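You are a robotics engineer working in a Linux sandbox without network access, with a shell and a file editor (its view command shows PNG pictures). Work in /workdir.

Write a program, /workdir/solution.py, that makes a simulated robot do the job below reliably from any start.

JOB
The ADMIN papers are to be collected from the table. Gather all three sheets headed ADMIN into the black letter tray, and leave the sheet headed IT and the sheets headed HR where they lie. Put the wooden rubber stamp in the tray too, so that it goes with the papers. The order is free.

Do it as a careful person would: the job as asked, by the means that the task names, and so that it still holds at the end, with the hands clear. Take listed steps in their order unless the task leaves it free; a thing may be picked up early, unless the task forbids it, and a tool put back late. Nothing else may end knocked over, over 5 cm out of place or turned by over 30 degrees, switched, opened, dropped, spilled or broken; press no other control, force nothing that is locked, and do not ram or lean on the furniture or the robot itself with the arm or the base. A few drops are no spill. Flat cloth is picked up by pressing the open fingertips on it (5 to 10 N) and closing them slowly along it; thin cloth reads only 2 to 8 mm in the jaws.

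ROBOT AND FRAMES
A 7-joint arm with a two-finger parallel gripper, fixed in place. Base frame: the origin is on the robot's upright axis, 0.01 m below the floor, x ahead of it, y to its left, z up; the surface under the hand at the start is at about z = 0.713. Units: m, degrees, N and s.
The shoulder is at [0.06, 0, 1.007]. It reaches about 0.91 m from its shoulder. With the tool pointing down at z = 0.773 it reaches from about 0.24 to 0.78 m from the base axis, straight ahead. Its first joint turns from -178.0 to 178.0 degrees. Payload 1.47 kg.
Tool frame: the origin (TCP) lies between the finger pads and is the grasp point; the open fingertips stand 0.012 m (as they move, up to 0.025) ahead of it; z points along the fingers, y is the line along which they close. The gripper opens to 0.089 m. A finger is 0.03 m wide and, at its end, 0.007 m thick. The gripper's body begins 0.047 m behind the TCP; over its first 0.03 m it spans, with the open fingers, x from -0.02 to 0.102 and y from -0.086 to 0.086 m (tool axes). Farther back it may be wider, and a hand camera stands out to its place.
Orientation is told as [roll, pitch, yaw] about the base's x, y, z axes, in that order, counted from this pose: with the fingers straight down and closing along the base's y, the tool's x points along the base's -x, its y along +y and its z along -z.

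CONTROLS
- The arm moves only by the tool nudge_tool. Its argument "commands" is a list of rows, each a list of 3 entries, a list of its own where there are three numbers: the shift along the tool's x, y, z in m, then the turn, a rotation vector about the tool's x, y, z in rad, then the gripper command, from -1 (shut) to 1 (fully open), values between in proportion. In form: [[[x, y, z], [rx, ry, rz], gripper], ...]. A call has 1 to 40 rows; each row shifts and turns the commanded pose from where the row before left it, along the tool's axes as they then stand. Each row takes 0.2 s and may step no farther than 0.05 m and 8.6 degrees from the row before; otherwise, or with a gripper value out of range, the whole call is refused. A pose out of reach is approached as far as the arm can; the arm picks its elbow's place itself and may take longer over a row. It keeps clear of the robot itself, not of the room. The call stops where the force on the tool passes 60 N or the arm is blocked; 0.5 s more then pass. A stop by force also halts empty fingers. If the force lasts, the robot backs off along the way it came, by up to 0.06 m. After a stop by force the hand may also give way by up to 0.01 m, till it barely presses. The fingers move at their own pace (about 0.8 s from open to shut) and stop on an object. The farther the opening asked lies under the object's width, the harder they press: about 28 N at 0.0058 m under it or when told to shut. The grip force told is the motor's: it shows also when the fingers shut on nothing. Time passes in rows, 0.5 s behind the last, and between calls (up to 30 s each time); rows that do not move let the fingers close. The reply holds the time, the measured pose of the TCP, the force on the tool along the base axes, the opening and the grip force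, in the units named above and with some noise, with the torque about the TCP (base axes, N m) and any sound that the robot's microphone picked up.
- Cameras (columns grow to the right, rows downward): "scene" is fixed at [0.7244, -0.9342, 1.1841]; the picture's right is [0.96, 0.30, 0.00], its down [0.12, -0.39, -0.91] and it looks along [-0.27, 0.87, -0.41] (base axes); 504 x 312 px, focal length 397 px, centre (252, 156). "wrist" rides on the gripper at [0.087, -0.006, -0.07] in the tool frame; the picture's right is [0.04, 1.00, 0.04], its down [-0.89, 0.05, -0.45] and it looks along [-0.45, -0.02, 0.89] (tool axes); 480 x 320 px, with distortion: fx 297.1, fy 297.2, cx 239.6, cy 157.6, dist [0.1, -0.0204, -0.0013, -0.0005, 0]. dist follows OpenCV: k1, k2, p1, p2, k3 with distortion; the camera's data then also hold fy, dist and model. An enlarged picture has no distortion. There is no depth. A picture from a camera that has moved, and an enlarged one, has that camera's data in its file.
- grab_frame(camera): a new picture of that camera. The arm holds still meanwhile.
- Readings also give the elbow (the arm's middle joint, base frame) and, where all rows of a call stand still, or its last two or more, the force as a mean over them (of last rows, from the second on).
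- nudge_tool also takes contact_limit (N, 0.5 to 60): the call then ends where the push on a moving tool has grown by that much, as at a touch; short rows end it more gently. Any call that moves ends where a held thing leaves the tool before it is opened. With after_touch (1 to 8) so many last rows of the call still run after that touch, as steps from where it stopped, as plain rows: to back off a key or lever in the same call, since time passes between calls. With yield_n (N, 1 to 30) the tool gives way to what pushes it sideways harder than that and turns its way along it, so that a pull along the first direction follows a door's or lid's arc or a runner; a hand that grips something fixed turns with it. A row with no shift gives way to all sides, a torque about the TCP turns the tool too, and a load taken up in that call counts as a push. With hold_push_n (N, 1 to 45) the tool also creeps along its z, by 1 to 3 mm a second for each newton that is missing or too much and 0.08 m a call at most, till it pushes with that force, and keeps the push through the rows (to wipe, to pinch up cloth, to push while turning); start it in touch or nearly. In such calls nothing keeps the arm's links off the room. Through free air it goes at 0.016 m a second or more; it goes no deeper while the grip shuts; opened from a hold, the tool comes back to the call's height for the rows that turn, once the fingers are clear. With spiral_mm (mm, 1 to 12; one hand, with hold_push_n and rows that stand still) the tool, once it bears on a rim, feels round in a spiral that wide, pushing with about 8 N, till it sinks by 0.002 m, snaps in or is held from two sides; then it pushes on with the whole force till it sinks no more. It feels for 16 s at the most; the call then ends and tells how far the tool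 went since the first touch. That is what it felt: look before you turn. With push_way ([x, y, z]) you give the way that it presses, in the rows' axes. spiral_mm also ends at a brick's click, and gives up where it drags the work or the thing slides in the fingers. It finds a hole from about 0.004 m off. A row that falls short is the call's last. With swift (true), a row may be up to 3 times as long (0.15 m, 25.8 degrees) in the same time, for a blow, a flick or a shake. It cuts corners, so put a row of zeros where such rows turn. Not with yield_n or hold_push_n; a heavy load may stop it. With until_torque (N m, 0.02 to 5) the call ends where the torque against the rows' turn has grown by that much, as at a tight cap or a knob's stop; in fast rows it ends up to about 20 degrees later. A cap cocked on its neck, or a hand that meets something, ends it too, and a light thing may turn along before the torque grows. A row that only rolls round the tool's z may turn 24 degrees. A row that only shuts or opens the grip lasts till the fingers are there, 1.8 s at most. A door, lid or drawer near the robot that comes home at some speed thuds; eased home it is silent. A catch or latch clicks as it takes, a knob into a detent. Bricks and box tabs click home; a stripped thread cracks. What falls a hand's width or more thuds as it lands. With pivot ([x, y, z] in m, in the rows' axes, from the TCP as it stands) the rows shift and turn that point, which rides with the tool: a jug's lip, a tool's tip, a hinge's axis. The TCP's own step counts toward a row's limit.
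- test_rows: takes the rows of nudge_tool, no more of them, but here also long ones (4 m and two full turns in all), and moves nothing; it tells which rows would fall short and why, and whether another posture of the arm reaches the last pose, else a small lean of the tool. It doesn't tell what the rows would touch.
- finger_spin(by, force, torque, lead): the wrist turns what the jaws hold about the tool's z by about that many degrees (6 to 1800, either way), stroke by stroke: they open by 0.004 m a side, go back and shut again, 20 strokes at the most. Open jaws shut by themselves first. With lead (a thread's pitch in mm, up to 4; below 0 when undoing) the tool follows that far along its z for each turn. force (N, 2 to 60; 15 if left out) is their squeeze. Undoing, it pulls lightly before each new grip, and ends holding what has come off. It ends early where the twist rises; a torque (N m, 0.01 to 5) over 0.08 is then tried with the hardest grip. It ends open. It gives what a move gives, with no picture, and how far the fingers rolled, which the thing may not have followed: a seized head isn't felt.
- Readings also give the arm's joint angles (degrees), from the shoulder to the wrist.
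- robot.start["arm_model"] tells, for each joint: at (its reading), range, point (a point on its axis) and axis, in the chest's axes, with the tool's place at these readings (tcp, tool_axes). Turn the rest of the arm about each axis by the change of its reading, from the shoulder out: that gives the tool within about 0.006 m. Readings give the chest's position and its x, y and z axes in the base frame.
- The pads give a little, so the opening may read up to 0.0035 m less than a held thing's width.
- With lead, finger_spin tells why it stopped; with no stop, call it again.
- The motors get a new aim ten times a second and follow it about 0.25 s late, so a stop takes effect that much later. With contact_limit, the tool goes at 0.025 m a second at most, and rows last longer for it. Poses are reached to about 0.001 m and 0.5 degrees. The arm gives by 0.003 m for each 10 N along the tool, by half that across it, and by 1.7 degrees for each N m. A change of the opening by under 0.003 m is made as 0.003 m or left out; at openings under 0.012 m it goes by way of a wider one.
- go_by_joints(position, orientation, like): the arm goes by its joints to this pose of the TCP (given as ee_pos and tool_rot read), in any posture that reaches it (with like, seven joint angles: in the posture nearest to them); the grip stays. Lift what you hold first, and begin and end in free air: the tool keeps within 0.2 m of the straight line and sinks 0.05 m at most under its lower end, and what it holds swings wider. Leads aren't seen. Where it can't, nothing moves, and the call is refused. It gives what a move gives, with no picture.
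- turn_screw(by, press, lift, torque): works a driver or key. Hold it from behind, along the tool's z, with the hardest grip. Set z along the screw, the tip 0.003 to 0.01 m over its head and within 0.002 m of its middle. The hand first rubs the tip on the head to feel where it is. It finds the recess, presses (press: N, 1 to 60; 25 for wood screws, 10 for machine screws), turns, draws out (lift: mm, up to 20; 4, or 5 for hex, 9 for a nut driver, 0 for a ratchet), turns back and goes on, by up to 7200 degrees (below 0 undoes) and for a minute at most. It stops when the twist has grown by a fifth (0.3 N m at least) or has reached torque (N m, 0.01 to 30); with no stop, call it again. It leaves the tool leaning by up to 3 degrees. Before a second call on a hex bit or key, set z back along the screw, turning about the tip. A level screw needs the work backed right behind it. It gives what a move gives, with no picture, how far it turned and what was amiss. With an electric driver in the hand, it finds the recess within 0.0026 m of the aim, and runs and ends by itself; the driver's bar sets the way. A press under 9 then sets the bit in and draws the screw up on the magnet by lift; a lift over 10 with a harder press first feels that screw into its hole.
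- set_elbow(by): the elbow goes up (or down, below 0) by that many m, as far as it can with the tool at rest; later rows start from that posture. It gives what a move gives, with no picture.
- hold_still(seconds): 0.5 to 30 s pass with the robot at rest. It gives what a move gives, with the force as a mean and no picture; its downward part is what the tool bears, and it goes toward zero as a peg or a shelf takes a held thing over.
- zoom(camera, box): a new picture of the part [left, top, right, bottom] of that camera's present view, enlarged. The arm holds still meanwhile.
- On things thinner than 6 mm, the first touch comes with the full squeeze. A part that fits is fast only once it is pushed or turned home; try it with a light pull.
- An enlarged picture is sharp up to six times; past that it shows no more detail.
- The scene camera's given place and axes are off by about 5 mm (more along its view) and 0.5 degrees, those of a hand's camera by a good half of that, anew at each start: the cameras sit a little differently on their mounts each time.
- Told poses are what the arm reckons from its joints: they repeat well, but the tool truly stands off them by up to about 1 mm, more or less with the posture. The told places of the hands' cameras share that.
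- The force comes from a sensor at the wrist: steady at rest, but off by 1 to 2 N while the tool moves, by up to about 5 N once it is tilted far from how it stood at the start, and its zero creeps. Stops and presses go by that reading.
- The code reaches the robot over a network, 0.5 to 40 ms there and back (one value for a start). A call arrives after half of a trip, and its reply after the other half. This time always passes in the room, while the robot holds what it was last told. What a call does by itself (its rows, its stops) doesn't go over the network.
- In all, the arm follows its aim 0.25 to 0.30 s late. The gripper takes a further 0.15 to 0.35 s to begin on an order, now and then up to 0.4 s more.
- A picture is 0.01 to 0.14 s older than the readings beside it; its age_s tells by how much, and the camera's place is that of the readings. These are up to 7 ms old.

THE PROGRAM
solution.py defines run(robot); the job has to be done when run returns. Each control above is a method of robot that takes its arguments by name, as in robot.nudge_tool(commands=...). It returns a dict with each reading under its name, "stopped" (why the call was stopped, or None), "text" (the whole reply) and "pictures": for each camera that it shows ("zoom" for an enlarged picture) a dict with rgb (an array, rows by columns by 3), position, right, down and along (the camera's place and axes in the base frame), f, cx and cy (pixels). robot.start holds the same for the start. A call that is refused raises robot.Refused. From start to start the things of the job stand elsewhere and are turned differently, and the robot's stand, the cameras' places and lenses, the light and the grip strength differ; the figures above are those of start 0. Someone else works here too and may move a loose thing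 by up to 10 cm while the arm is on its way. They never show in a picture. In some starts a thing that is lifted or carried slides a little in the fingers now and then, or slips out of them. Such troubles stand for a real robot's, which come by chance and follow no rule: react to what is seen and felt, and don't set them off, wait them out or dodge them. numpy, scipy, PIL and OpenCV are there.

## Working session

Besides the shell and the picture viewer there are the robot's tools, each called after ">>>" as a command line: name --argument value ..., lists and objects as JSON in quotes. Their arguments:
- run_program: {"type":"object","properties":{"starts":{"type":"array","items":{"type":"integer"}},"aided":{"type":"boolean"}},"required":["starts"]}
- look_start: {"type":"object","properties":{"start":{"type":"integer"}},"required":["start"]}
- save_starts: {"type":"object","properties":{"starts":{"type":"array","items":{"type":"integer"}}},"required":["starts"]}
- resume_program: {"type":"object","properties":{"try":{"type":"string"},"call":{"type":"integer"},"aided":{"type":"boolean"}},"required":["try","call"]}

Start 0 reads:
clock: 0.0
ee_pos: [0.4655, -0.2611, 0.9934]
tool_rot: [-0.1, 0.0, 0.0]
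force: [0.0, 0.0, 0.0]
torque: [0.0, 0.0, 0.0]
opening: 0.0888
finger_force: 0.1
joint angles: [-27.1, 1.5, -5.7, 110.8, 0.1, 67.7, 147.1]
elbow: [0.111, -0.032, 1.2992]
chest position: [-0.0002, 0.0, 1.0069]
chest axes: [[1.0, 0.0, 0.0], [0.0, 1.0, 0.0], [0.0, 0.0, 1.0]]
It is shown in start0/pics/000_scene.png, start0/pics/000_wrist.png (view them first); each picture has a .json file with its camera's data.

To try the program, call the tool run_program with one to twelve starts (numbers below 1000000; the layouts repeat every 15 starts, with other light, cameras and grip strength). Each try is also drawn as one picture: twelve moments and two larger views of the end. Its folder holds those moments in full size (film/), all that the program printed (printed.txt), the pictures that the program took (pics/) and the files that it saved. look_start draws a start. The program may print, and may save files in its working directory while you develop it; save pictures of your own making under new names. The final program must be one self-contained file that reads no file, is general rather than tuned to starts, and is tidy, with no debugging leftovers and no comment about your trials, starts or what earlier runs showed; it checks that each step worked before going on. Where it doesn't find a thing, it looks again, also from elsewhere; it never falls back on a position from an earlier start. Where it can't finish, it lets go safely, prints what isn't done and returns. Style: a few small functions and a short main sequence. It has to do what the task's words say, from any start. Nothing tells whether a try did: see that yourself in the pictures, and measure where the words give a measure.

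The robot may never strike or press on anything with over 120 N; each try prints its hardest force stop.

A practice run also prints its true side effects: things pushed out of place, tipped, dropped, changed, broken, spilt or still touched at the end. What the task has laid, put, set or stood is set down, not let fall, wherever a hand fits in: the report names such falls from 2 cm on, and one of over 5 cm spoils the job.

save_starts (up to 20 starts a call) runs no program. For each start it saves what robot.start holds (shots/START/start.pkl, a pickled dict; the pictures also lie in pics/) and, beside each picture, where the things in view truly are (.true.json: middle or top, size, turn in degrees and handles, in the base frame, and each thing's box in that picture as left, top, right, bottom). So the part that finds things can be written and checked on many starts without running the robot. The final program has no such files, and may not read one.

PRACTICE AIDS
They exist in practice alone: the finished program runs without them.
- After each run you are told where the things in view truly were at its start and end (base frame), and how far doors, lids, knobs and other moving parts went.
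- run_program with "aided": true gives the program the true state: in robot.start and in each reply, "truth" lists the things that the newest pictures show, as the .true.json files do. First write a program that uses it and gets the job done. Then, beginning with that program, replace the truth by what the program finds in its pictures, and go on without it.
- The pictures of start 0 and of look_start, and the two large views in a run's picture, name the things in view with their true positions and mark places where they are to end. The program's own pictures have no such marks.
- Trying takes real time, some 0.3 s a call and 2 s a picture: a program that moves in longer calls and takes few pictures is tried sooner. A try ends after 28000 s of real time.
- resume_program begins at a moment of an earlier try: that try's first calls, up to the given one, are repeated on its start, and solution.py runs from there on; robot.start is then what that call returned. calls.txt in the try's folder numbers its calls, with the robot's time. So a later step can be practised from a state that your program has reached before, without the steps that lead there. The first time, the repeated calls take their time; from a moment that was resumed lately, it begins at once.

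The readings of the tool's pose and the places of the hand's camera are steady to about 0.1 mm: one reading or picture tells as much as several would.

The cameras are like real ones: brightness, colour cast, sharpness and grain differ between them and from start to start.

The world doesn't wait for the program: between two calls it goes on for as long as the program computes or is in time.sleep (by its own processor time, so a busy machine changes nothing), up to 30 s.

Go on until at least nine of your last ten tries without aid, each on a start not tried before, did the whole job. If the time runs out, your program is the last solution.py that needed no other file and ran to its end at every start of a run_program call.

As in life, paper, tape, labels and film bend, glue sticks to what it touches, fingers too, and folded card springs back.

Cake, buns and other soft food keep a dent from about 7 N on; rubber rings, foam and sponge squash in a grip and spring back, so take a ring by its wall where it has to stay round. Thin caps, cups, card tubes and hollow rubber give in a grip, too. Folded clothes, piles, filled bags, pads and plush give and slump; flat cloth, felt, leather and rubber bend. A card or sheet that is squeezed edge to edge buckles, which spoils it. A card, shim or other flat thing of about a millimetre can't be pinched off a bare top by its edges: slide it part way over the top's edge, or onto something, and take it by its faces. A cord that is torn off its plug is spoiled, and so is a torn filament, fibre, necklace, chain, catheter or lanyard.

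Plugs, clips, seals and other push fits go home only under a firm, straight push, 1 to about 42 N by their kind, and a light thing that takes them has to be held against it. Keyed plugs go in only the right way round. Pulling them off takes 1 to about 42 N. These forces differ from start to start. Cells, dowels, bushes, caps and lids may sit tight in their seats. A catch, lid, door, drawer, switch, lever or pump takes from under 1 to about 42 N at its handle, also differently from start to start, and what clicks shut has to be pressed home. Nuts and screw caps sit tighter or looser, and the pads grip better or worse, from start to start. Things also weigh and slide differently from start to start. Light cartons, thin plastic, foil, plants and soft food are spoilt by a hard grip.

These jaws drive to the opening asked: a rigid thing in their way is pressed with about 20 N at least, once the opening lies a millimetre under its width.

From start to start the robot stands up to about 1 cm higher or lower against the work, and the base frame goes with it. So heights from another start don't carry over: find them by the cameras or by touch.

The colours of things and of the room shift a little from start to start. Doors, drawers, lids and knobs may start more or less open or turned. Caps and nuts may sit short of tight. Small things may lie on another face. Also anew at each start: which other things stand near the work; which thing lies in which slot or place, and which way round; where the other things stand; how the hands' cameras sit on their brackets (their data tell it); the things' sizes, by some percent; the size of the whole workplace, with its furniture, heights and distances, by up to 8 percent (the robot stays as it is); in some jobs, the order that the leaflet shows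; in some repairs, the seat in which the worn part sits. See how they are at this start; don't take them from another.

```bash
cd /workdir; ls -laR . | head -50; cat start0/pics/*.json; nproc; python3 -c "import cv2, scipy, PIL; print(cv2.__version__, scipy.__version__, PIL.__version__)"; pip list 2>/dev/null
```

```text
.:
total 16
drwxr-xr-x  4 agent agent 4096 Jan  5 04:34 .
drwxr-xr-x 22 root  root  4096 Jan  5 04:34 ..
drwxr-xr-x  2 agent agent 4096 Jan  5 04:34 pics
drwxr-xr-x  3 agent agent 4096 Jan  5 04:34 start0

./pics:
total 8
drwxr-xr-x 2 agent agent 4096 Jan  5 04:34 .
drwxr-xr-x 4 agent agent 4096 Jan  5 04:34 ..

./start0:
total 12
drwxr-xr-x 3 agent agent 4096 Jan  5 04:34 .
drwxr-xr-x 4 agent agent 4096 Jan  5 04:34 ..
drwxr-xr-x 2 agent agent 4096 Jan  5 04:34 pics

./start0/pics:
total 432
drwxr-xr-x 2 agent agent   4096 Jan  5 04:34 .
drwxr-xr-x 3 agent agent   4096 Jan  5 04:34 ..
-rw-r--r-- 1 agent agent    198 Jan  1  1970 000_scene.json
-rw-r--r-- 1 agent agent 220327 Jan  1  1970 000_scene.png
-rw-r--r-- 1 agent agent    278 Jan  1  1970 000_wrist.json
-rw-r--r-- 1 agent agent 204054 Jan  1  1970 000_wrist.png
{"position": [0.7244, -0.9342, 1.1841], "right": [0.9551, 0.2964, 0.0], "down": [0.1206, -0.3886, -0.9135], "along": [-0.2708, 0.8724, -0.4069], "f": 396.7, "cx": 252.0, "cy": 156.0, "age_s": 0.041}{"position": [0.3786, -0.2663, 1.0638], "right": [-0.0376, 0.9985, -0.0395], "down": [0.8932, 0.0513, 0.4468], "along": [0.4481, -0.0185, -0.8938], "f": 297.1, "cx": 239.6, "cy": 157.6, "fy": 297.2, "dist": [0.1, -0.0204, -0.0013, -0.0005, 0], "model": "radial", "age_s": 0.047}2
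4.12.0 1.16.1 12.3.0
```

View /workdir/start0/pics/000_scene.png

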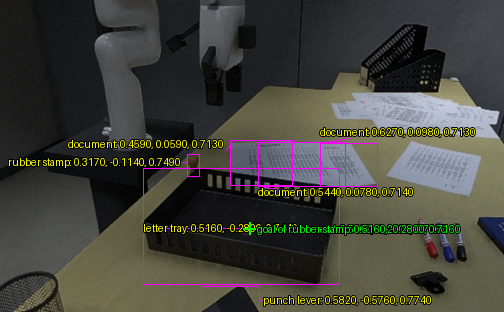

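View /workdir/start0/pics/000_wrist.png

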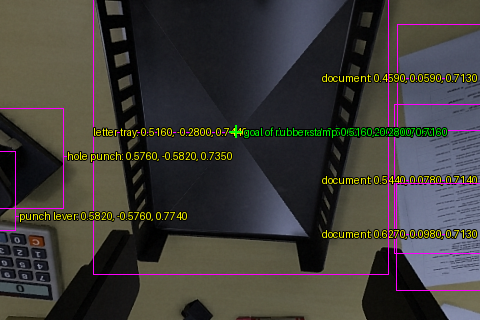

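>>> save_starts --starts '[0,1,2,3,4,5,6,7,8,9,10,11,12,13,14]'

```text
shots/0: start.pkl, pics/000_scene.true.json, pics/000_wrist.true.json
shots/1: start.pkl, pics/000_scene.true.json, pics/000_wrist.true.json
shots/2: start.pkl, pics/000_scene.true.json, pics/000_wrist.true.json
shots/3: start.pkl, pics/000_scene.true.json, pics/000_wrist.true.json
shots/4: start.pkl, pics/000_scene.true.json, pics/000_wrist.true.json
shots/5: start.pkl, pics/000_scene.true.json, pics/000_wrist.true.json
shots/6: start.pkl, pics/000_scene.true.json, pics/000_wrist.true.json
shots/7: start.pkl, pics/000_scene.true.json, pics/000_wrist.true.json
shots/8: start.pkl, pics/000_scene.true.json, pics/000_wrist.true.json
shots/9: start.pkl, pics/000_scene.true.json, pics/000_wrist.true.json
shots/10: start.pkl, pics/000_scene.true.json, pics/000_wrist.true.json
shots/11: start.pkl, pics/000_scene.true.json, pics/000_wrist.true.json
shots/12: start.pkl, pics/000_scene.true.json, pics/000_wrist.true.json
shots/13: start.pkl, pics/000_scene.true.json, pics/000_wrist.true.json
shots/14: start.pkl, pics/000_scene.true.json, pics/000_wrist.true.json
```

```bash
cd /workdir; ls -R shots/0; cat shots/0/pics/*.true.json; python3 -c "
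import pickle
d=pickle.load(open('shots/0/start.pkl','rb'))
for k,v in d.items():
    if k!='pictures': print(k,v)
for k,v in d['pictures'].items():
    print(k,{a:(b if a!='rgb' else b.shape) for a,b in v.items()})
"
```

```text
shots/0:
pics
start.pkl

shots/0/pics:
000_scene.json
000_scene.png
000_scene.true.json
000_wrist.json
000_wrist.png
000_wrist.true.json
{"time_s": 0.0, "things": [{"name": "document", "centre": [0.459, 0.059, 0.713], "corners": [[0.602, -0.033, 0.713], [0.498, 0.225, 0.715], [0.316, 0.152, 0.714], [0.419, -0.106, 0.713]], "top_z": 0.715, "own_corners": [[0.419, -0.106, 0.713], [0.602, -0.033, 0.713], [0.498, 0.225, 0.715], [0.316, 0.152, 0.714]], "lies_open": 1.0, "box": [230, 140, 292, 185]}, {"name": "tray", "top": [0.516, -0.28, 0.716], "size": [0.232, 0.319], "yaw": 90.0}, {"name": "document", "centre": [0.544, 0.078, 0.714], "corners": [[0.687, -0.013, 0.713], [0.582, 0.244, 0.714], [0.4, 0.17, 0.714], [0.505, -0.087, 0.714]], "top_z": 0.715, "own_corners": [[0.505, -0.087, 0.714], [0.687, -0.013, 0.713], [0.582, 0.244, 0.714], [0.4, 0.17, 0.714]], "lies_open": 1.0, "box": [258, 142, 345, 186]}, {"name": "document", "centre": [0.627, 0.098, 0.713], "corners": [[0.763, -0.004, 0.718], [0.677, 0.26, 0.715], [0.49, 0.199, 0.713], [0.577, -0.065, 0.713]], "top_z": 0.718, "own_corners": [[0.577, -0.065, 0.713], [0.763, -0.004, 0.718], [0.677, 0.26, 0.715], [0.49, 0.199, 0.713]], "lies_open": 1.0, "box": [320, 143, 377, 186]}, {"name": "rubber stamp", "centre": [0.317, -0.114, 0.749], "size": [0.058, 0.03, 0.073], "yaw": 107.0, "tilt": 0, "foot_top_z": [0.713, 0.786], "handles": [[0.317, -0.114, 0.77]], "box": [187, 154, 199, 176]}, {"name": "letter tray", "centre": [0.516, -0.28, 0.744], "size": [0.247, 0.334, 0.063], "yaw": 90.0, "tilt": 0, "foot_top_z":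 [0.713, 0.775], "box": [143, 168, 339, 284]}, {"name": "punch lever", "centre": [0.582, -0.576, 0.774], "handles": [[0.603, -0.557, 0.788]], "moves": "turns", "axis": [-0.67, 0.74, 0.0], "pivot": [0.549, -0.606, 0.751], "now": -0.0, "shut_open": [0.0, 30.0], "box": [201, 286, 259, 312]}, {"name": "hole punch", "centre": [0.576, -0.582, 0.735], "size": [0.109, 0.097, 0.044], "yaw": -48.0, "tilt": 0, "foot_top_z": [0.713, 0.757]}]}{"time_s": 0.0, "things": [{"name": "document", "centre": [0.459, 0.059, 0.713], "corners": [[0.602, -0.033, 0.713], [0.498, 0.225, 0.715], [0.316, 0.152, 0.714], [0.419, -0.106, 0.713]], "top_z": 0.715, "own_corners": [[0.419, -0.106, 0.713], [0.602, -0.033, 0.713], [0.498, 0.225, 0.715], [0.316, 0.152, 0.714]], "lies_open": 1.0, "box": [397, 24, 496, 130]}, {"name": "tray", "top": [0.516, -0.28, 0.716], "size": [0.232, 0.319], "yaw": 90.0}, {"name": "document", "centre": [0.544, 0.078, 0.714], "corners": [[0.687, -0.013, 0.713], [0.582, 0.244, 0.714], [0.4, 0.17, 0.714], [0.505, -0.087, 0.714]], "top_z": 0.715, "own_corners": [[0.505, -0.087, 0.714], [0.687, -0.013, 0.713], [0.582, 0.244, 0.714], [0.4, 0.17, 0.714]], "lies_open": 1.0, "box": [394, 104, 495, 253]}, {"name": "document", "centre": [0.627, 0.098, 0.713], "corners": [[0.763, -0.004, 0.718], [0.677, 0.26, 0.715], [0.49, 0.199, 0.713], [0.577, -0.065, 0.713]], "top_z": 0.718, "own_corners": [[0.577, -0.065, 0.713], [0.763, -0.004, 0.718], [0.677, 0.26, 0.715], [0.49, 0.199, 0.713]], "lies_open": 1.0, "box": [396, 183, 496, 290]}, {"name": "rubber stamp", "centre": [0.317, -0.114, 0.749], "size": [0.058, 0.03, 0.073], "yaw": 107.0, "tilt": 0, "foot_top_z": [0.713, 0.786], "handles": [[0.317, -0.114, 0.77]]}, {"name": "letter tray", "centre": [0.516, -0.28, 0.744], "size": [0.247, 0.334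, 0.063], "yaw": 90.0, "tilt": 0, "foot_top_z": [0.713, 0.775], "box": [93, -11, 388, 274]}, {"name": "punch lever", "centre": [0.582, -0.576, 0.774], "handles": [[0.603, -0.557, 0.788]], "moves": "turns", "axis": [-0.67, 0.74, 0.0], "pivot": [0.549, -0.606, 0.751], "now": -0.0, "shut_open": [0.0, 30.0], "box": [-15, 151, 15, 230]}, {"name": "hole punch", "centre": [0.576, -0.582, 0.735], "size": [0.109, 0.097, 0.044], "yaw": -48.0, "tilt": 0, "foot_top_z": [0.713, 0.757], "box": [-15, 108, 63, 208]}]}stopped None
text clock: 0.0
ee_pos: [0.4655, -0.2611, 0.9934]
tool_rot: [-0.1, 0.0, 0.0]
force: [0.0, 0.0, 0.0]
torque: [0.0, 0.0, 0.0]
opening: 0.0888
finger_force: 0.1
joint angles: [-27.1, 1.5, -5.7, 110.8, 0.1, 67.7, 147.1]
elbow: [0.111, -0.032, 1.2992]
chest position: [-0.0002, 0.0, 1.0069]
chest axes: [[1.0, 0.0, 0.0], [0.0, 1.0, 0.0], [0.0, 0.0, 1.0]]
clock 0.0
ee_pos [0.4655, -0.2611, 0.9934]
tool_rot [-0.1, 0.0, 0.0]
force [0.0, 0.0, 0.0]
torque [0.0, 0.0, 0.0]
opening 0.0888
finger_force 0.1
joint angles [-27.1, 1.5, -5.7, 110.8, 0.1, 67.7, 147.1]
elbow [0.111, -0.032, 1.2992]
chest position [-0.0002, 0.0, 1.0069]
chest axes [[1.0, 0.0, 0.0], [0.0, 1.0, 0.0], [0.0, 0.0, 1.0]]
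arm_model {'at': [-27.08, 1.51, -5.71, 110.83, 0.08, 67.66, 147.14], 'range': [[-175.0, 175.0], [-116.0, 118.0], [-175.0, 175.0], [-3.0, 181.0], [-175.0, 175.0], [-95.0, 178.0], [-175.0, 175.0]], 'point': [[0.06, 0.0, 0.0], [0.06, 0.0, 0.0], [0.0669, -0.0035, 0.2929], [0.111, -0.0319, 0.2915], [0.402, -0.2196, 0.2331], [0.402, -0.2196, 0.2331], [0.4658, -0.2609, 0.1361]], 'axis': [[0.0, 0.0, 1.0], [0.4552, 0.8904, 0.0], [0.0234, -0.012, 0.9997], [0.5415, 0.8407, -0.0026], [0.7771, -0.5018, -0.3799], [0.5419, 0.8404, -0.0014], [-0.0006, -0.0013, -1.0]], 'slides': [False, False, False, False, False, False, False], 'tcp': [0.4657, -0.2611, -0.0137], 'tool_axes': [[-1.0, -0.0008, 0.0006], [-0.0008, 1.0, -0.0012], [-0.0006, -0.0013, -1.0]]}
scene {'position': array([ 0.7244, -0.9342,  1.1841]), 'right': array([0.9551, 0.2964, 0.    ]), 'down': array([ 0.1206, -0.3886, -0.9135]), 'along': array([-0.2708,  0.8724, -0.4069]), 'f': 396.7, 'cx': 252.0, 'cy': 156.0, 'age_s': 0.041, 'rgb': (312, 504, 3)}
wrist {'position': array([ 0.3786, -0.2663,  1.0638]), 'right': array([-0.0376,  0.9985, -0.0395]), 'down': array([0.8932, 0.0513, 0.4468]), 'along': array([ 0.4481, -0.0185, -0.8938]), 'f': 297.1, 'cx': 239.6, 'cy': 157.6, 'fy': 297.2, 'dist': array([ 0.1   , -0.0204, -0.0013, -0.0005,  0.    ]), 'model': 'radial', 'age_s': 0.047, 'rgb': (320, 480, 3)}
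```

```bash
cd /workdir; mkdir -p v; python3 -c "
from PIL import Image
import json,pickle,numpy as np
for cam,(w,h) in (('scene',(504,312)),('wrist',(480,320))):
    M=Image.new('RGB',(w*3,h*5))
    for i in range(15):
        M.paste(Image.open(f'shots/{i}/pics/000_{cam}.png'),((i%3)*w,(i//3)*h))
    M.save(f'v/all_{cam}.png')
for i in range(15):
    d=pickle.load(open(f'shots/{i}/start.pkl','rb'))
    print('---',i,d['ee_pos'],d['tool_rot'],d['pictures']['scene']['position'])
    for t in json.load(open(f'shots/{i}/pics/000_scene.true.json'))['things']:
        if t['name']=='document':
            c=np.array(t['own_corners']);a=c[1]-c[0];b=c[3]-c[0]
            print('  doc',t['centre'],t['top_z'],np.round([np.linalg.norm(a),np.linalg.norm(b),np.degrees(np.arctan2(b[1],b[0]))],3))
        elif t['name']!='punch lever': print('  ',t['name'],t.get('centre',t.get('top')),t.get('size'),t.get('yaw'),t.get('tilt'))
"
```

```text
--- 0 [0.4655, -0.2611, 0.9934] [-0.1, 0.0, 0.0] [ 0.7244 -0.9342  1.1841]
  doc [0.459, 0.059, 0.713] 0.715 [  0.197   0.278 111.763]
   tray [0.516, -0.28, 0.716] [0.232, 0.319] 90.0 None
  doc [0.544, 0.078, 0.714] 0.715 [  0.196   0.278 112.223]
  doc [0.627, 0.098, 0.713] 0.718 [  0.196   0.278 108.239]
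   rubber stamp [0.317, -0.114, 0.749] [0.058, 0.03, 0.073] 107.0 0
   letter tray [0.516, -0.28, 0.744] [0.247, 0.334, 0.063] 90.0 0
   hole punch [0.576, -0.582, 0.735] [0.109, 0.097, 0.044] -48.0 0
--- 1 [0.415, -0.3357, 1.0591] [0.0, 0.0, 0.0] [-0.083  -1.0055  1.2872]
  doc [0.447, -0.022, 0.772] 0.775 [  0.216   0.305 111.173]
   tray [0.56, -0.484, 0.776] [0.258, 0.355] -173.0 None
  doc [0.54, -0.002, 0.773] 0.775 [  0.216   0.305 111.348]
  doc [0.631, 0.018, 0.772] 0.778 [  0.216   0.305 107.365]
   rubber stamp [0.352, -0.31, 0.812] [0.064, 0.032, 0.08] 94.0 0
   letter tray [0.56, -0.484, 0.807] [0.275, 0.371, 0.07] -173.0 0
--- 2 [0.4036, 0.019, 1.0961] [-0.1, -0.1, 0.2] [ 0.8549 -1.0317  1.2449]
  doc [0.489, 0.005, 0.796] 0.798 [  0.221   0.314 108.954]
   tray [0.607, -0.41, 0.8] [0.235, 0.324] -94.0 None
  doc [0.586, 0.022, 0.797] 0.799 [  0.221   0.313 109.187]
  doc [0.681, 0.039, 0.796] 0.802 [  0.222   0.313 105.191]
   rubber stamp [0.311, -0.528, 0.837] [0.065, 0.033, 0.082] -175.0 0
--- 3 [0.4401, 0.081, 1.0423] [0.0, 0.0, 0.0] [-0.0438 -0.838   1.2652]
  doc [0.436, 0.039, 0.704] 0.706 [  0.195   0.276 116.008]
   tray [0.674, -0.284, 0.707] [0.241, 0.332] -175.0 None
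  doc [0.519, 0.064, 0.705] 0.706 [  0.195   0.276 116.194]
  doc [0.6, 0.09, 0.704] 0.709 [  0.195   0.276 112.38 ]
   rubber stamp [0.417, -0.34, 0.74] [0.058, 0.029, 0.072] -128.0 0
--- 4 [0.3817, -0.0866, 1.0944] [-0.1, 0.1, 0.1] [ 0.7959 -1.0153  1.3004]
  doc [0.479, 0.008, 0.779] 0.781 [  0.22    0.312 116.647]
   tray [0.721, -0.322, 0.782] [0.251, 0.346] -85.0 None
  doc [0.572, 0.037, 0.779] 0.781 [  0.221   0.312 116.894]
  doc [0.663, 0.067, 0.779] 0.784 [  0.22    0.312 113.03 ]
   rubber stamp [0.471, -0.414, 0.819] [0.065, 0.033, 0.082] 141.0 0
   lid [0.325, -0.403, 1.005] [0.034, 0.034, 0.014] -2.0 0
   water bottle [0.325, -0.403, 0.893] [0.069, 0.069, 0.23] -2.0 0
--- 5 [0.3608, 0.1517, 1.0772] [0.0, 0.0, -0.1] [-0.4969 -1.047   1.1457]
  doc [0.476, 0.012, 0.71] 0.712 [  0.197   0.279 112.525]
   tray [0.608, -0.42, 0.714] [0.241, 0.331] 85.0 None
  doc [0.561, 0.033, 0.711] 0.712 [  0.197   0.279 112.794]
  doc [0.645, 0.053, 0.71] 0.715 [  0.198   0.28  108.759]
   rubber stamp [0.388, -0.236, 0.746] [0.058, 0.03, 0.073] 115.0 0
--- 6 [0.3674, -0.2812, 1.1121] [0.0, 0.0, 0.0] [1.3187 0.2301 1.2671]
  doc [0.504, 0.129, 0.772] 0.774 [  0.217   0.307 114.814]
   tray [0.711, -0.268, 0.775] [0.239, 0.329] -5.0 None
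  doc [0.597, 0.155, 0.772] 0.774 [  0.217   0.307 115.062]
  doc [0.688, 0.181, 0.772] 0.777 [  0.217   0.308 111.144]
   rubber stamp [0.328, -0.255, 0.811] [0.064, 0.033, 0.081] -6.0 0
   lid [0.338, -0.415, 0.993] [0.033, 0.033, 0.014] -26.0 0
   water bottle [0.338, -0.415, 0.884] [0.068, 0.068, 0.226] -26.0 0
--- 7 [0.3701, 0.1273, 1.1163] [0.0, 0.0, 0.0] [ 0.0778 -1.0635  1.1291]
  doc [0.492, 0.099, 0.772] 0.774 [  0.216   0.306 115.729]
   tray [0.741, -0.372, 0.775] [0.244, 0.335] 104.0 None
  doc [0.583, 0.126, 0.773] 0.774 [  0.217   0.305 116.061]
  doc [0.673, 0.154, 0.772] 0.777 [  0.216   0.305 112.115]
   rubber stamp [0.4, -0.2, 0.812] [0.064, 0.033, 0.08] 149.0 0
--- 8 [0.2842, -0.2413, 1.0814] [0.0, 0.0, 0.0] [ 1.2229 -0.724   1.0699]
  doc [0.463, 0.016, 0.73] 0.732 [  0.204   0.288 115.677]
   tray [0.692, -0.299, 0.734] [0.235, 0.324] -173.0 None
  doc [0.549, 0.042, 0.731] 0.733 [  0.203   0.288 115.677]
  doc [0.634, 0.067, 0.73] 0.736 [  0.204   0.288 112.023]
   rubber stamp [0.408, -0.289, 0.768] [0.06, 0.031, 0.076] -131.0 0
   lid [0.317, -0.462, 0.934] [0.031, 0.031, 0.013] -144.0 0
   water bottle [0.317, -0.462, 0.833] [0.062, 0.062, 0.207] -144.0 0
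--- 9 [0.3916, 0.0119, 1.1606] [0.1, 0.0, -0.1] [ 1.1173 -0.5079  1.2804]
  doc [0.334, 0.375, 0.774] 0.777 [  0.216   0.304 155.12 ]
   tray [0.681, 0.111, 0.778] [0.243, 0.334] 53.0 None
  doc [0.387, 0.454, 0.775] 0.777 [  0.216   0.305 155.369]
  doc [0.439, 0.532, 0.774] 0.78 [  0.215   0.305 151.585]
   rubber stamp [0.507, -0.104, 0.814] [0.064, 0.032, 0.08] 139.0 0
--- 10 [0.3731, -0.1193, 1.1178] [0.0, 0.0, 0.0] [-0.5651 -1.0546  1.2345]
  doc [0.367, -0.297, 0.813] 0.815 [ 0.226  0.319 70.998]
   tray [0.205, -0.737, 0.817] [0.276, 0.379] 131.0 None
  doc [0.456, -0.344, 0.814] 0.815 [ 0.226  0.32  71.225]
  doc [0.542, -0.389, 0.813] 0.819 [ 0.226  0.32  67.366]
   rubber stamp [0.08, -0.508, 0.854] [0.067, 0.034, 0.084] 69.0 0
--- 11 [0.4525, 0.0991, 1.0398] [0.0, 0.0, -0.1] [ 0.2649 -1.037   1.164 ]
  doc [0.509, -0.014, 0.687] 0.689 [  0.196   0.274 104.999]
   tray [0.529, -0.362, 0.69] [0.21, 0.289] 150.0 None
  doc [0.594, -0.005, 0.688] 0.689 [  0.195   0.276 105.346]
  doc [0.679, 0.004, 0.687] 0.692 [  0.195   0.275 101.31 ]
   rubber stamp [0.326, -0.372, 0.723] [0.057, 0.029, 0.072] -68.0 0
--- 12 [0.4224, -0.1395, 1.0549] [0.0, -0.1, 0.0] [1.2096 0.3547 1.2101]
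  doc [0.482, 0.072, 0.717] 0.719 [  0.202   0.285 115.308]
   tray [0.657, -0.34, 0.72] [0.245, 0.337] -77.0 None
  doc [0.568, 0.097, 0.717] 0.719 [  0.202   0.286 115.67 ]
  doc [0.652, 0.122, 0.717] 0.722 [  0.201   0.285 111.615]
   rubber stamp [0.506, -0.131, 0.754] [0.06, 0.03, 0.075] 175.0 0
--- 13 [0.3331, 0.1379, 1.1356] [0.0, 0.0, 0.0] [ 1.1929 -0.8071  1.1927]
  doc [0.428, 0.073, 0.801] 0.804 [  0.224   0.317 113.412]
   tray [0.571, -0.339, 0.805] [0.274, 0.377] -150.0 None
  doc [0.525, 0.098, 0.802] 0.804 [  0.225   0.318 113.506]
  doc [0.619, 0.123, 0.801] 0.807 [  0.224   0.319 109.63 ]
   rubber stamp [0.319, -0.501, 0.842] [0.066, 0.034, 0.083] 77.0 0
--- 14 [0.4024, -0.2711, 1.0401] [0.1, 0.0, 0.0] [ 0.2372 -1.0674  1.2015]
  doc [0.463, 0.051, 0.722] 0.724 [  0.203   0.286 116.386]
   tray [0.638, -0.325, 0.725] [0.216, 0.297] 172.0 None
  doc [0.548, 0.077, 0.723] 0.724 [  0.203   0.286 116.565]
  doc [0.632, 0.104, 0.722] 0.727 [  0.202   0.286 112.62 ]
   rubber stamp [0.315, -0.341, 0.759] [0.06, 0.03, 0.075] 49.0 0
   letter tray [0.638, -0.325, 0.751] [0.23, 0.311, 0.059] 172.0 0
   lid [0.474, -0.68, 0.924] [0.031, 0.031, 0.013] -64.0 0
```

View /workdir/v/all_scene.png

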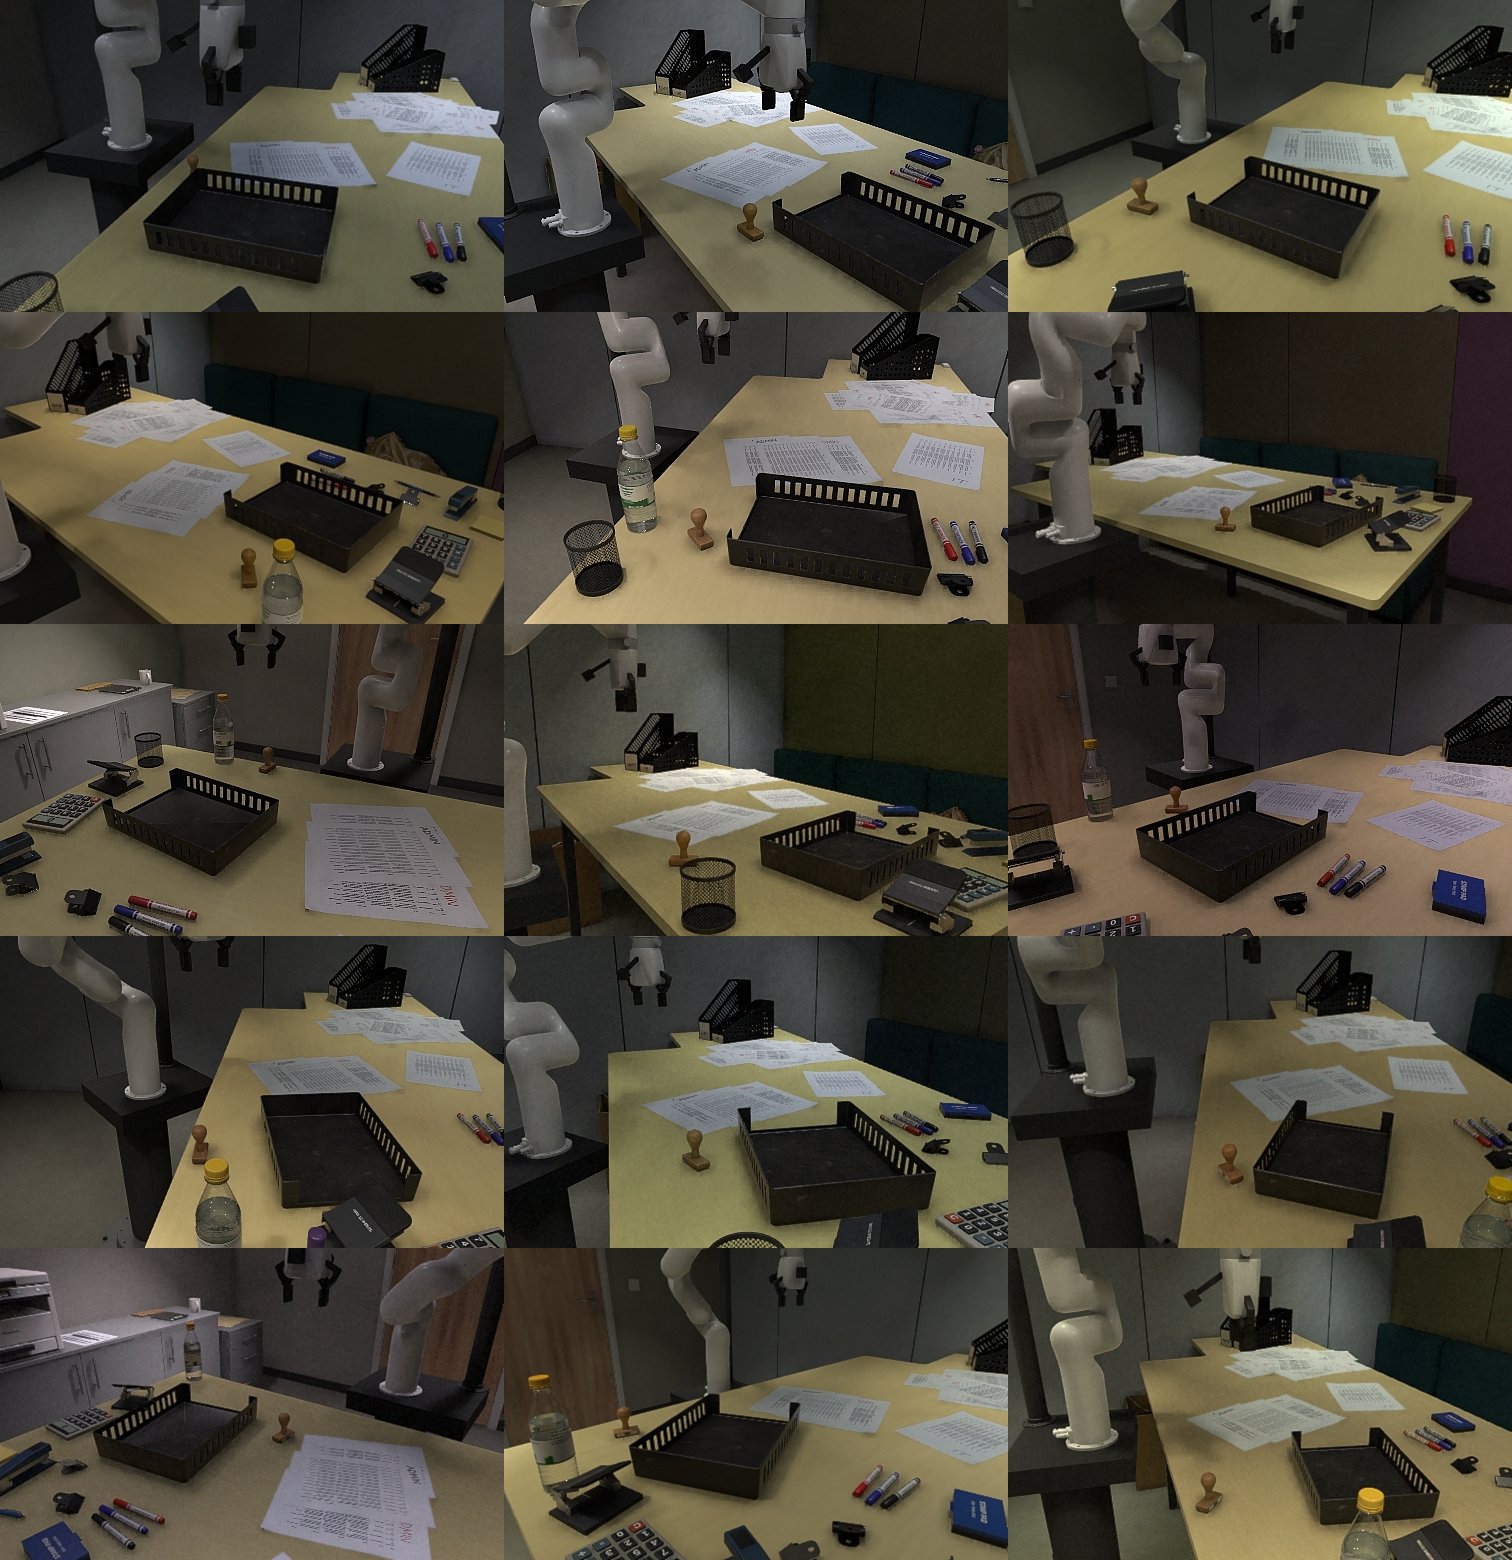

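View /workdir/v/all_wrist.png

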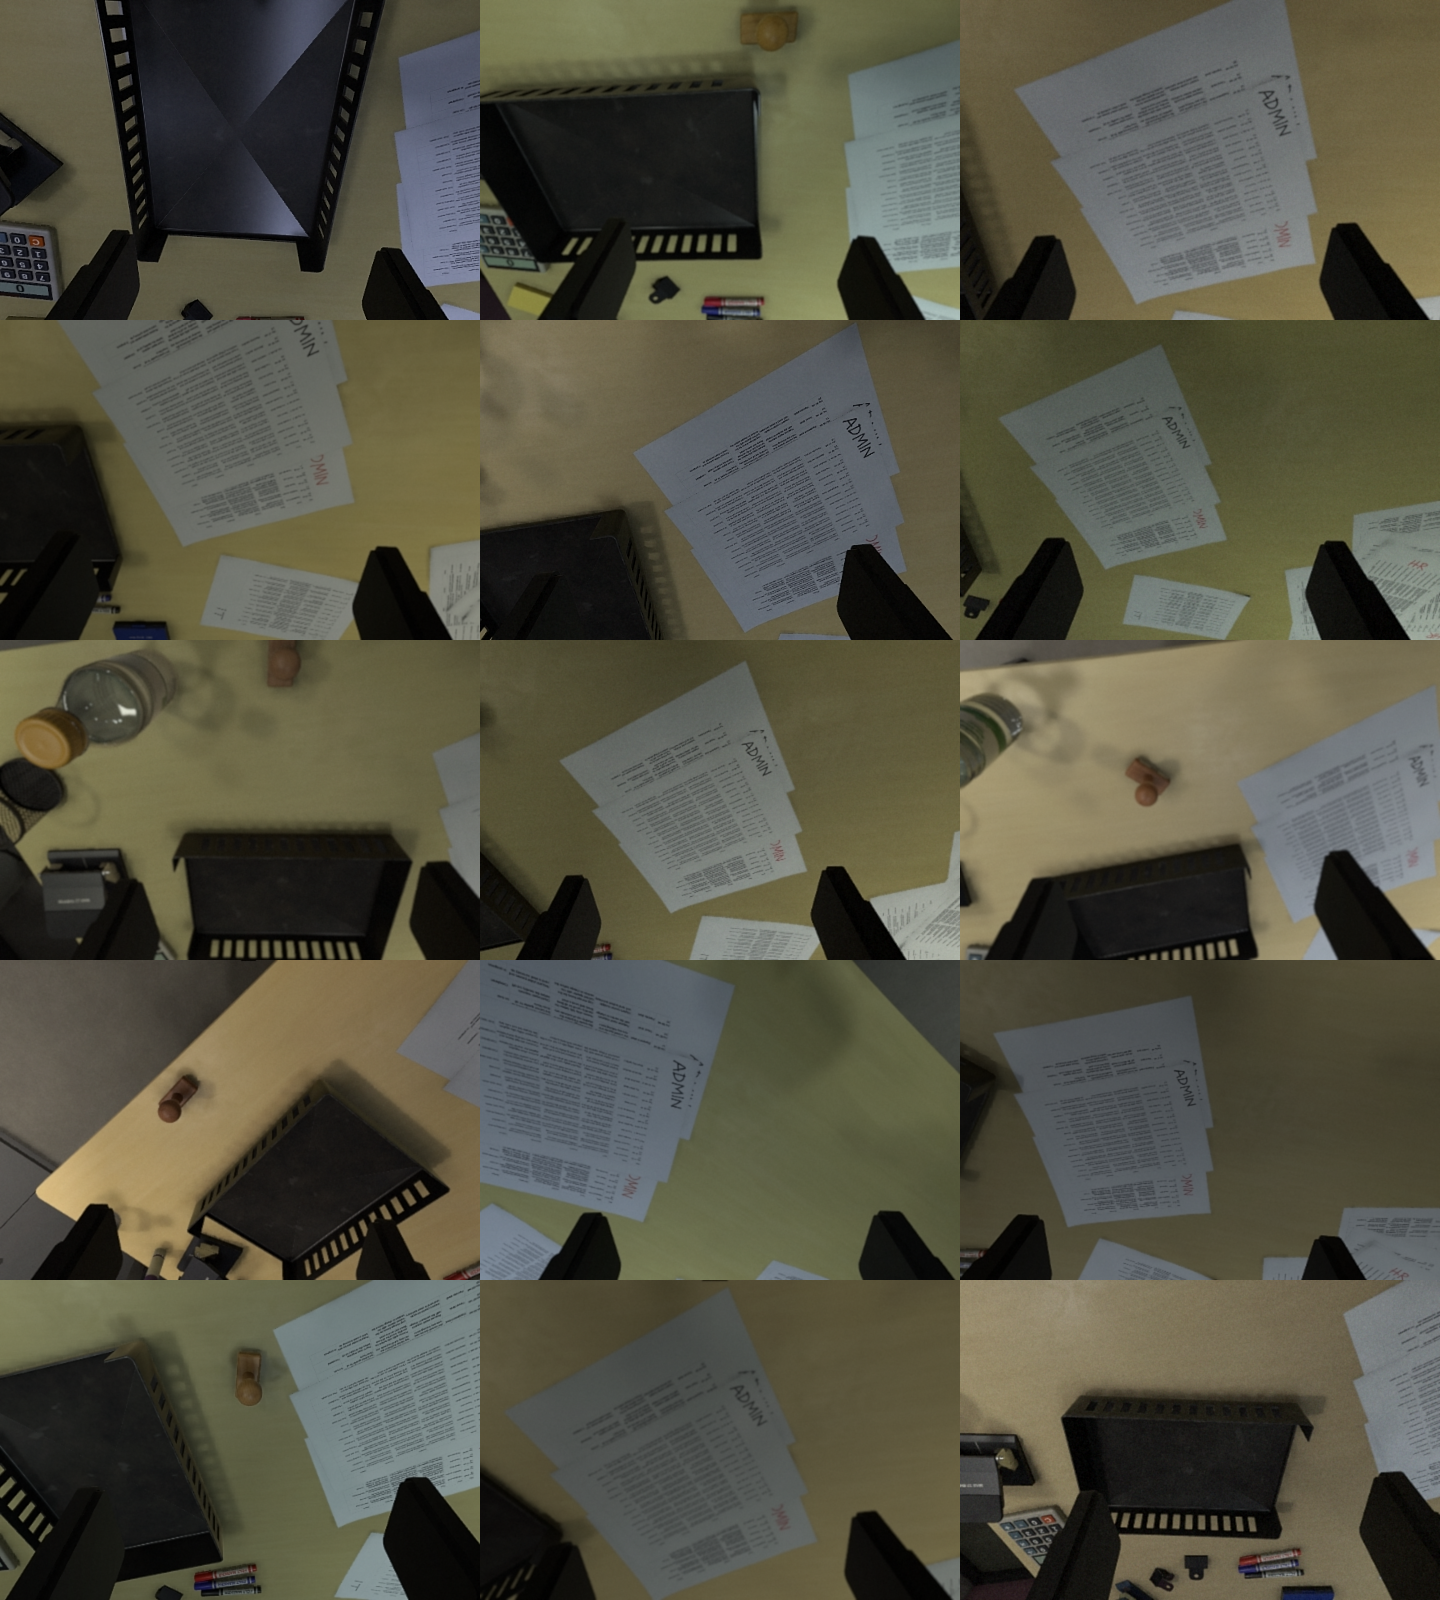

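>>> look_start --start 6

```text
clock: 0.0
ee_pos: [0.3674, -0.2812, 1.1121]
tool_rot: [0.0, 0.0, 0.0]
force: [0.0, 0.0, 0.0]
torque: [0.0, 0.0, 0.0]
opening: 0.0889
finger_force: 0.1
joint angles: [-31.5, -11.5, -9.6, 105.2, -1.9, 86.2, 139.2]
elbow: [0.0491, -0.003, 1.3042]
chest position: [-0.0001, 0.0001, 1.0071]
chest axes: [[1.0, 0.0002, 0.0], [-0.0002, 1.0, 0.0], [0.0, 0.0, 1.0]]
pictures: runs/002_start6/pics/000_scene.png, runs/002_start6/pics/000_wrist.png
```

```bash
cd /workdir; python3 -c "
from PIL import Image
a=Image.open('runs/002_start6/pics/000_scene.png').resize((1512,936),Image.LANCZOS); a.save('v/a.png')"; cat shots/6/pics/000_scene.true.json; echo; cat shots/3/pics/000_scene.true.json; ls -R runs pics
```

```text
{"time_s": 0.0, "things": [{"name": "document", "centre": [0.504, 0.129, 0.772], "corners": [[0.667, 0.035, 0.772], [0.539, 0.314, 0.774], [0.341, 0.223, 0.772], [0.47, -0.056, 0.771]], "top_z": 0.774, "own_corners": [[0.47, -0.056, 0.771], [0.667, 0.035, 0.772], [0.539, 0.314, 0.774], [0.341, 0.223, 0.772]], "lies_open": 1.0, "box": [310, 179, 461, 233]}, {"name": "tray", "top": [0.711, -0.268, 0.775], "size": [0.239, 0.329], "yaw": -5.0}, {"name": "document", "centre": [0.597, 0.155, 0.772], "corners": [[0.76, 0.062, 0.772], [0.631, 0.34, 0.772], [0.434, 0.248, 0.772], [0.564, -0.03, 0.773]], "top_z": 0.774, "own_corners": [[0.564, -0.03, 0.773], [0.76, 0.062, 0.772], [0.631, 0.34, 0.772], [0.434, 0.248, 0.772]], "lies_open": 1.0, "box": [306, 197, 474, 264]}, {"name": "document", "centre": [0.688, 0.181, 0.772], "corners": [[0.844, 0.077, 0.777], [0.734, 0.364, 0.774], [0.531, 0.286, 0.771], [0.642, -0.001, 0.771]], "top_z": 0.777, "own_corners": [[0.642, -0.001, 0.771], [0.844, 0.077, 0.777], [0.734, 0.364, 0.774], [0.531, 0.286, 0.771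]], "lies_open": 1.0, "box": [305, 217, 490, 305]}, {"name": "rubber stamp", "centre": [0.328, -0.255, 0.811], "size": [0.064, 0.033, 0.081], "yaw": -6.0, "tilt": 0, "foot_top_z": [0.771, 0.852], "handles": [[0.328, -0.255, 0.834]], "box": [259, 123, 277, 150]}, {"name": "lid", "centre": [0.338, -0.415, 0.993], "size": [0.033, 0.033, 0.014], "yaw": -26.0, "tilt": 0, "foot_top_z": [0.987, 1.0], "box": [217, 70, 228, 77]}, {"name": "water bottle", "centre": [0.338, -0.415, 0.884], "size": [0.068, 0.068, 0.226], "yaw": -26.0, "tilt": 0, "foot_top_z": [0.771, 0.997], "box": [213, 76, 234, 141]}]}
{"time_s": 0.0, "things": [{"name": "document", "centre": [0.436, 0.039, 0.704], "corners": [[0.584, -0.042, 0.704], [0.463, 0.206, 0.706], [0.288, 0.121, 0.704], [0.409, -0.127, 0.704]], "top_z": 0.706, "own_corners": [[0.409, -0.127, 0.704], [0.584, -0.042, 0.704], [0.463, 0.206, 0.706], [0.288, 0.121, 0.704]], "lies_open": 1.0, "box": [86, 170, 200, 225]}, {"name": "tray", "top": [0.674, -0.284, 0.707], "size": [0.241, 0.332], "yaw": -175.0}, {"name": "document", "centre": [0.519, 0.064, 0.705], "corners": [[0.667, -0.016, 0.704], [0.545, 0.231, 0.704], [0.37, 0.145, 0.705], [0.492, -0.103, 0.705]], "top_z": 0.706, "own_corners": [[0.492, -0.103, 0.705], [0.667, -0.016, 0.704], [0.545, 0.231, 0.704], [0.37, 0.145, 0.705]], "lies_open": 1.0, "box": [112, 159, 235, 207]}, {"name": "document", "centre": [0.6, 0.09, 0.704], "corners": [[0.742, -0.001, 0.709], [0.638, 0.254, 0.706], [0.457, 0.18, 0.704], [0.562, -0.075, 0.703]], "top_z": 0.709, "own_corners": [[0.562, -0.075, 0.703], [0.742, -0.001, 0.709], [0.638, 0.254, 0.706], [0.457, 0.18, 0.704]], "lies_open": 1.0, "box": [156, 148, 251, 194]}, {"name": "rubber stamp", "centre": [0.417, -0.34, 0.74], "size": [0.058, 0.029, 0.072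], "yaw": -128.0, "tilt": 0, "foot_top_z": [0.703, 0.776], "handles": [[0.417, -0.34, 0.76]], "box": [241, 236, 257, 277]}]}pics:

runs:
002_start6

runs/002_start6:
pics

runs/002_start6/pics:
000_scene.json
000_scene.png
000_wrist.json
000_wrist.png
```

View /workdir/v/a.png

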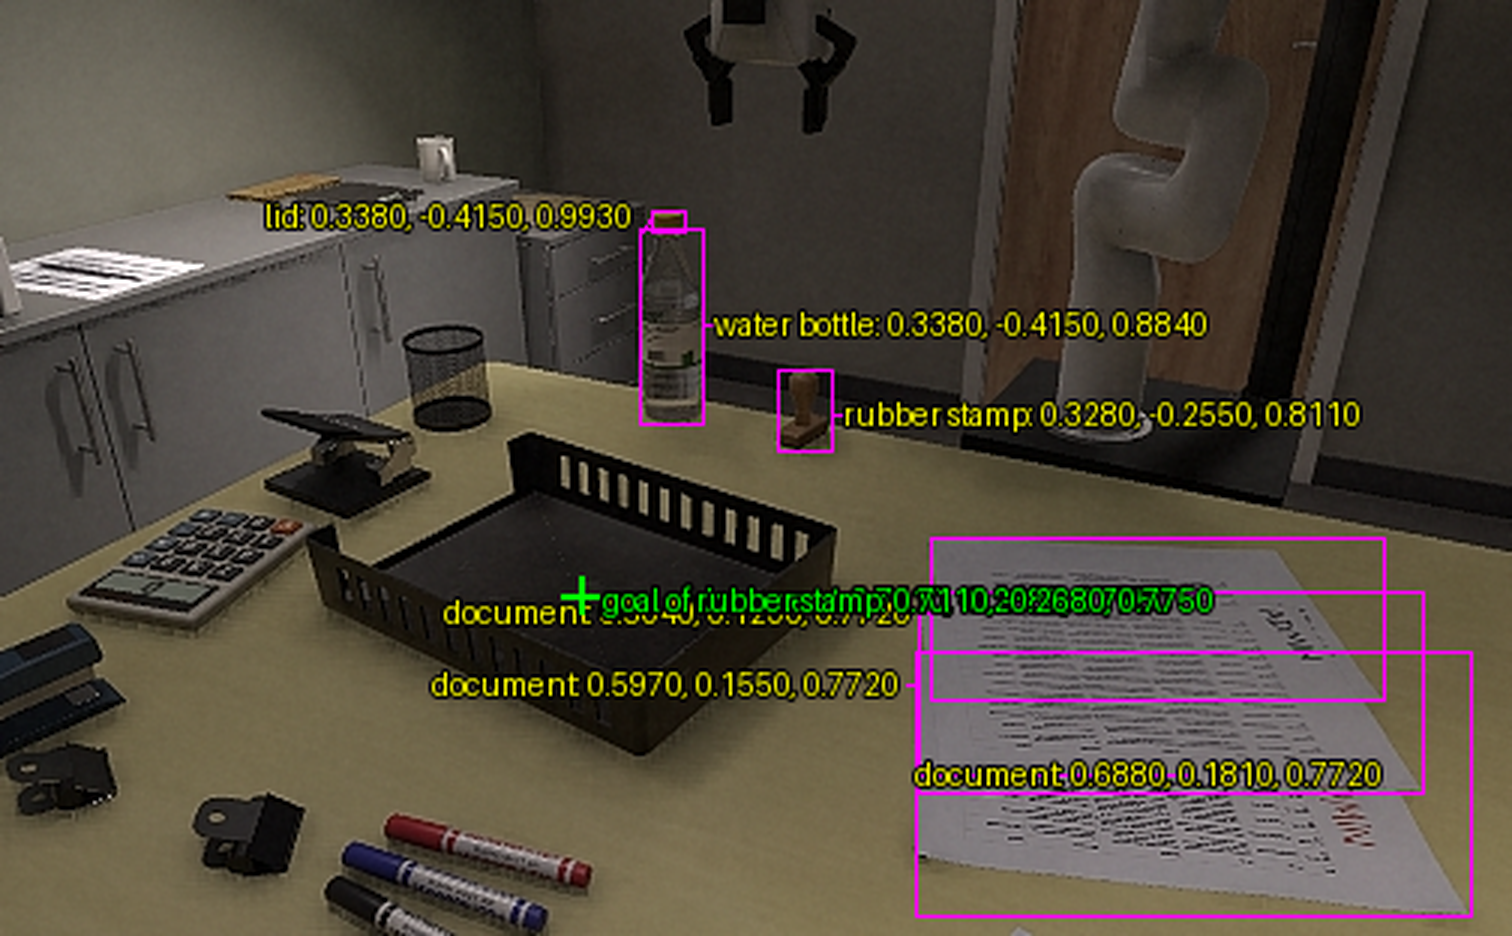

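```bash
cd /workdir; mkdir -p dev; cat > dev/base.py <<'EOF'
import time
import numpy as np
import cv2
from scipy.spatial.transform import Rotation as Rot

DOWN = np.diag([-1.0, 1.0, -1.0])
MAX_OPEN = 0.089

def rot_of(rpy):
    return Rot.from_euler("xyz", rpy, degrees=True).as_matrix() @ DOWN

def grip_for(width):
    return float(np.clip(2 * width / MAX_OPEN - 1, -1, 1))

class Arm:
    def __init__(self, robot):
        self.robot = robot
        self.last = robot.start
        self.grip = grip_for(robot.start["opening"]) if robot.start["finger_force"] < 5 else -1.0
        self.t0 = time.time()
    @property
    def pos(self):
        return np.array(self.last["ee_pos"], float)
    @property
    def rot(self):
        return rot_of(self.last["tool_rot"])
    def log(self, tag):
        r = self.last
        print(f"[{time.time()-self.t0:6.1f}] {tag}: t={r['clock']} p={r['ee_pos']} r={r['tool_rot']} F={r['force']} T={r['torque']} o={r['opening']} ff={r['finger_force']} stop={r['stopped']} pics={list(r.get('pictures',{}))}", flush=True)
    def send(self, rows, tag="", **kw):
        for i in range(0, len(rows), 40):
            self.last = self.robot.nudge_tool(commands=rows[i:i + 40], **kw)
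            self.grip = rows[i:i+40][-1][2]
            self.log(tag)
            if self.last["stopped"]:
                break
        return self.last
    def rows_to(self, waypoints, step=0.04, turn=8.0, grip=None):
        grip = self.grip if grip is None else grip
        p, R, rows = self.pos, self.rot, []
        for q, Q in waypoints:
            Q = R if Q is None else Q
            d, w = np.asarray(q, float) - p, Rot.from_matrix(R.T @ Q).as_rotvec()
            n = max(1, int(np.ceil(max(np.linalg.norm(d) / step, np.degrees(np.linalg.norm(w)) / turn))))
            for _ in range(n):
                rows.append([(R.T @ d / n).tolist(), (w / n).tolist(), grip])
                R = R @ Rot.from_rotvec(w / n).as_matrix()
            p = p + d
        return rows
    def go(self, p, R=None, step=0.04, turn=8.0, grip=None, tag="go", **kw):
        return self.send(self.rows_to([(p, R)], step, turn, grip), tag, **kw)
    def jaws(self, grips, tag="jaws", **kw):
        return self.send([[[0, 0, 0], [0, 0, 0], float(g)] for g in grips], tag, **kw)

def project(cam, P):
    d = np.asarray(P, float) - cam["position"]
    return np.stack([cam["cx"] + cam["f"] * (d @ cam["right"]) / (d @ cam["along"]), cam["cy"] + cam["f"] * (d @ cam["down"]) / (d @ cam["along"])], -1)

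def zoom_at(robot, scene, P, half=60):
    u, v = project(scene, P)
    u = np.clip(u, half*1.5, 504-half*1.5); v = np.clip(v, half, 312-half)
    return robot.zoom(camera="scene", box=[int(u - half*1.5), int(v - half), int(u + half*1.5), int(v + half)])

def show_truth(r):
    for t in r.get("truth", []):
        if t["name"] in ("document", "rubber stamp"):
            print("    ", {k: v for k, v in t.items() if k not in ("box", "corners")})
EOF
cat > dev/e1.py <<'EOF'

def run(robot):
    arm = Arm(robot)
    scene = robot.start["pictures"]["scene"]
    print(type(robot.start["truth"]), robot.start["truth"])
    docs = [t for t in robot.start["truth"] if t["name"] == "document"]
    d = docs[1]
    c = np.array(d["centre"]); oc = np.array(d["own_corners"])
    L = oc[3] - oc[0]
    yaw = np.degrees(np.arctan2(L[1], L[0])) - 90
    R = rot_of([0, 0, yaw])
    arm.go(c + [0, 0, 0.25], R)
    print(arm.last["text"], list(arm.last))
    arm.go(c + [0, 0, 0.035], R, grip=grip_for(0.06))
    arm.go(c + [0, 0, 0.0], R, step=0.003, contact_limit=4, tag="touch")
    print(arm.last["text"])
    zoom_at(robot, scene, c, 40)
    arm.jaws(np.linspace(arm.grip, -1, 15), hold_push_n=6)
    print(arm.last["text"])
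    show_truth(zoom_at(robot, scene, c, 40))
    robot.grab_frame(camera="wrist")
    arm.go(arm.pos + [0, 0, 0.05], R, step=0.01)
    show_truth(zoom_at(robot, scene, c, 50))
    arm.go(arm.pos + [0, 0, 0.15], R, step=0.02)
    show_truth(robot.grab_frame(camera="scene"))
    robot.grab_frame(camera="wrist")
    arm.log("end")
EOF
cat dev/base.py dev/e1.py > solution.py
```

```text
(no output)
```

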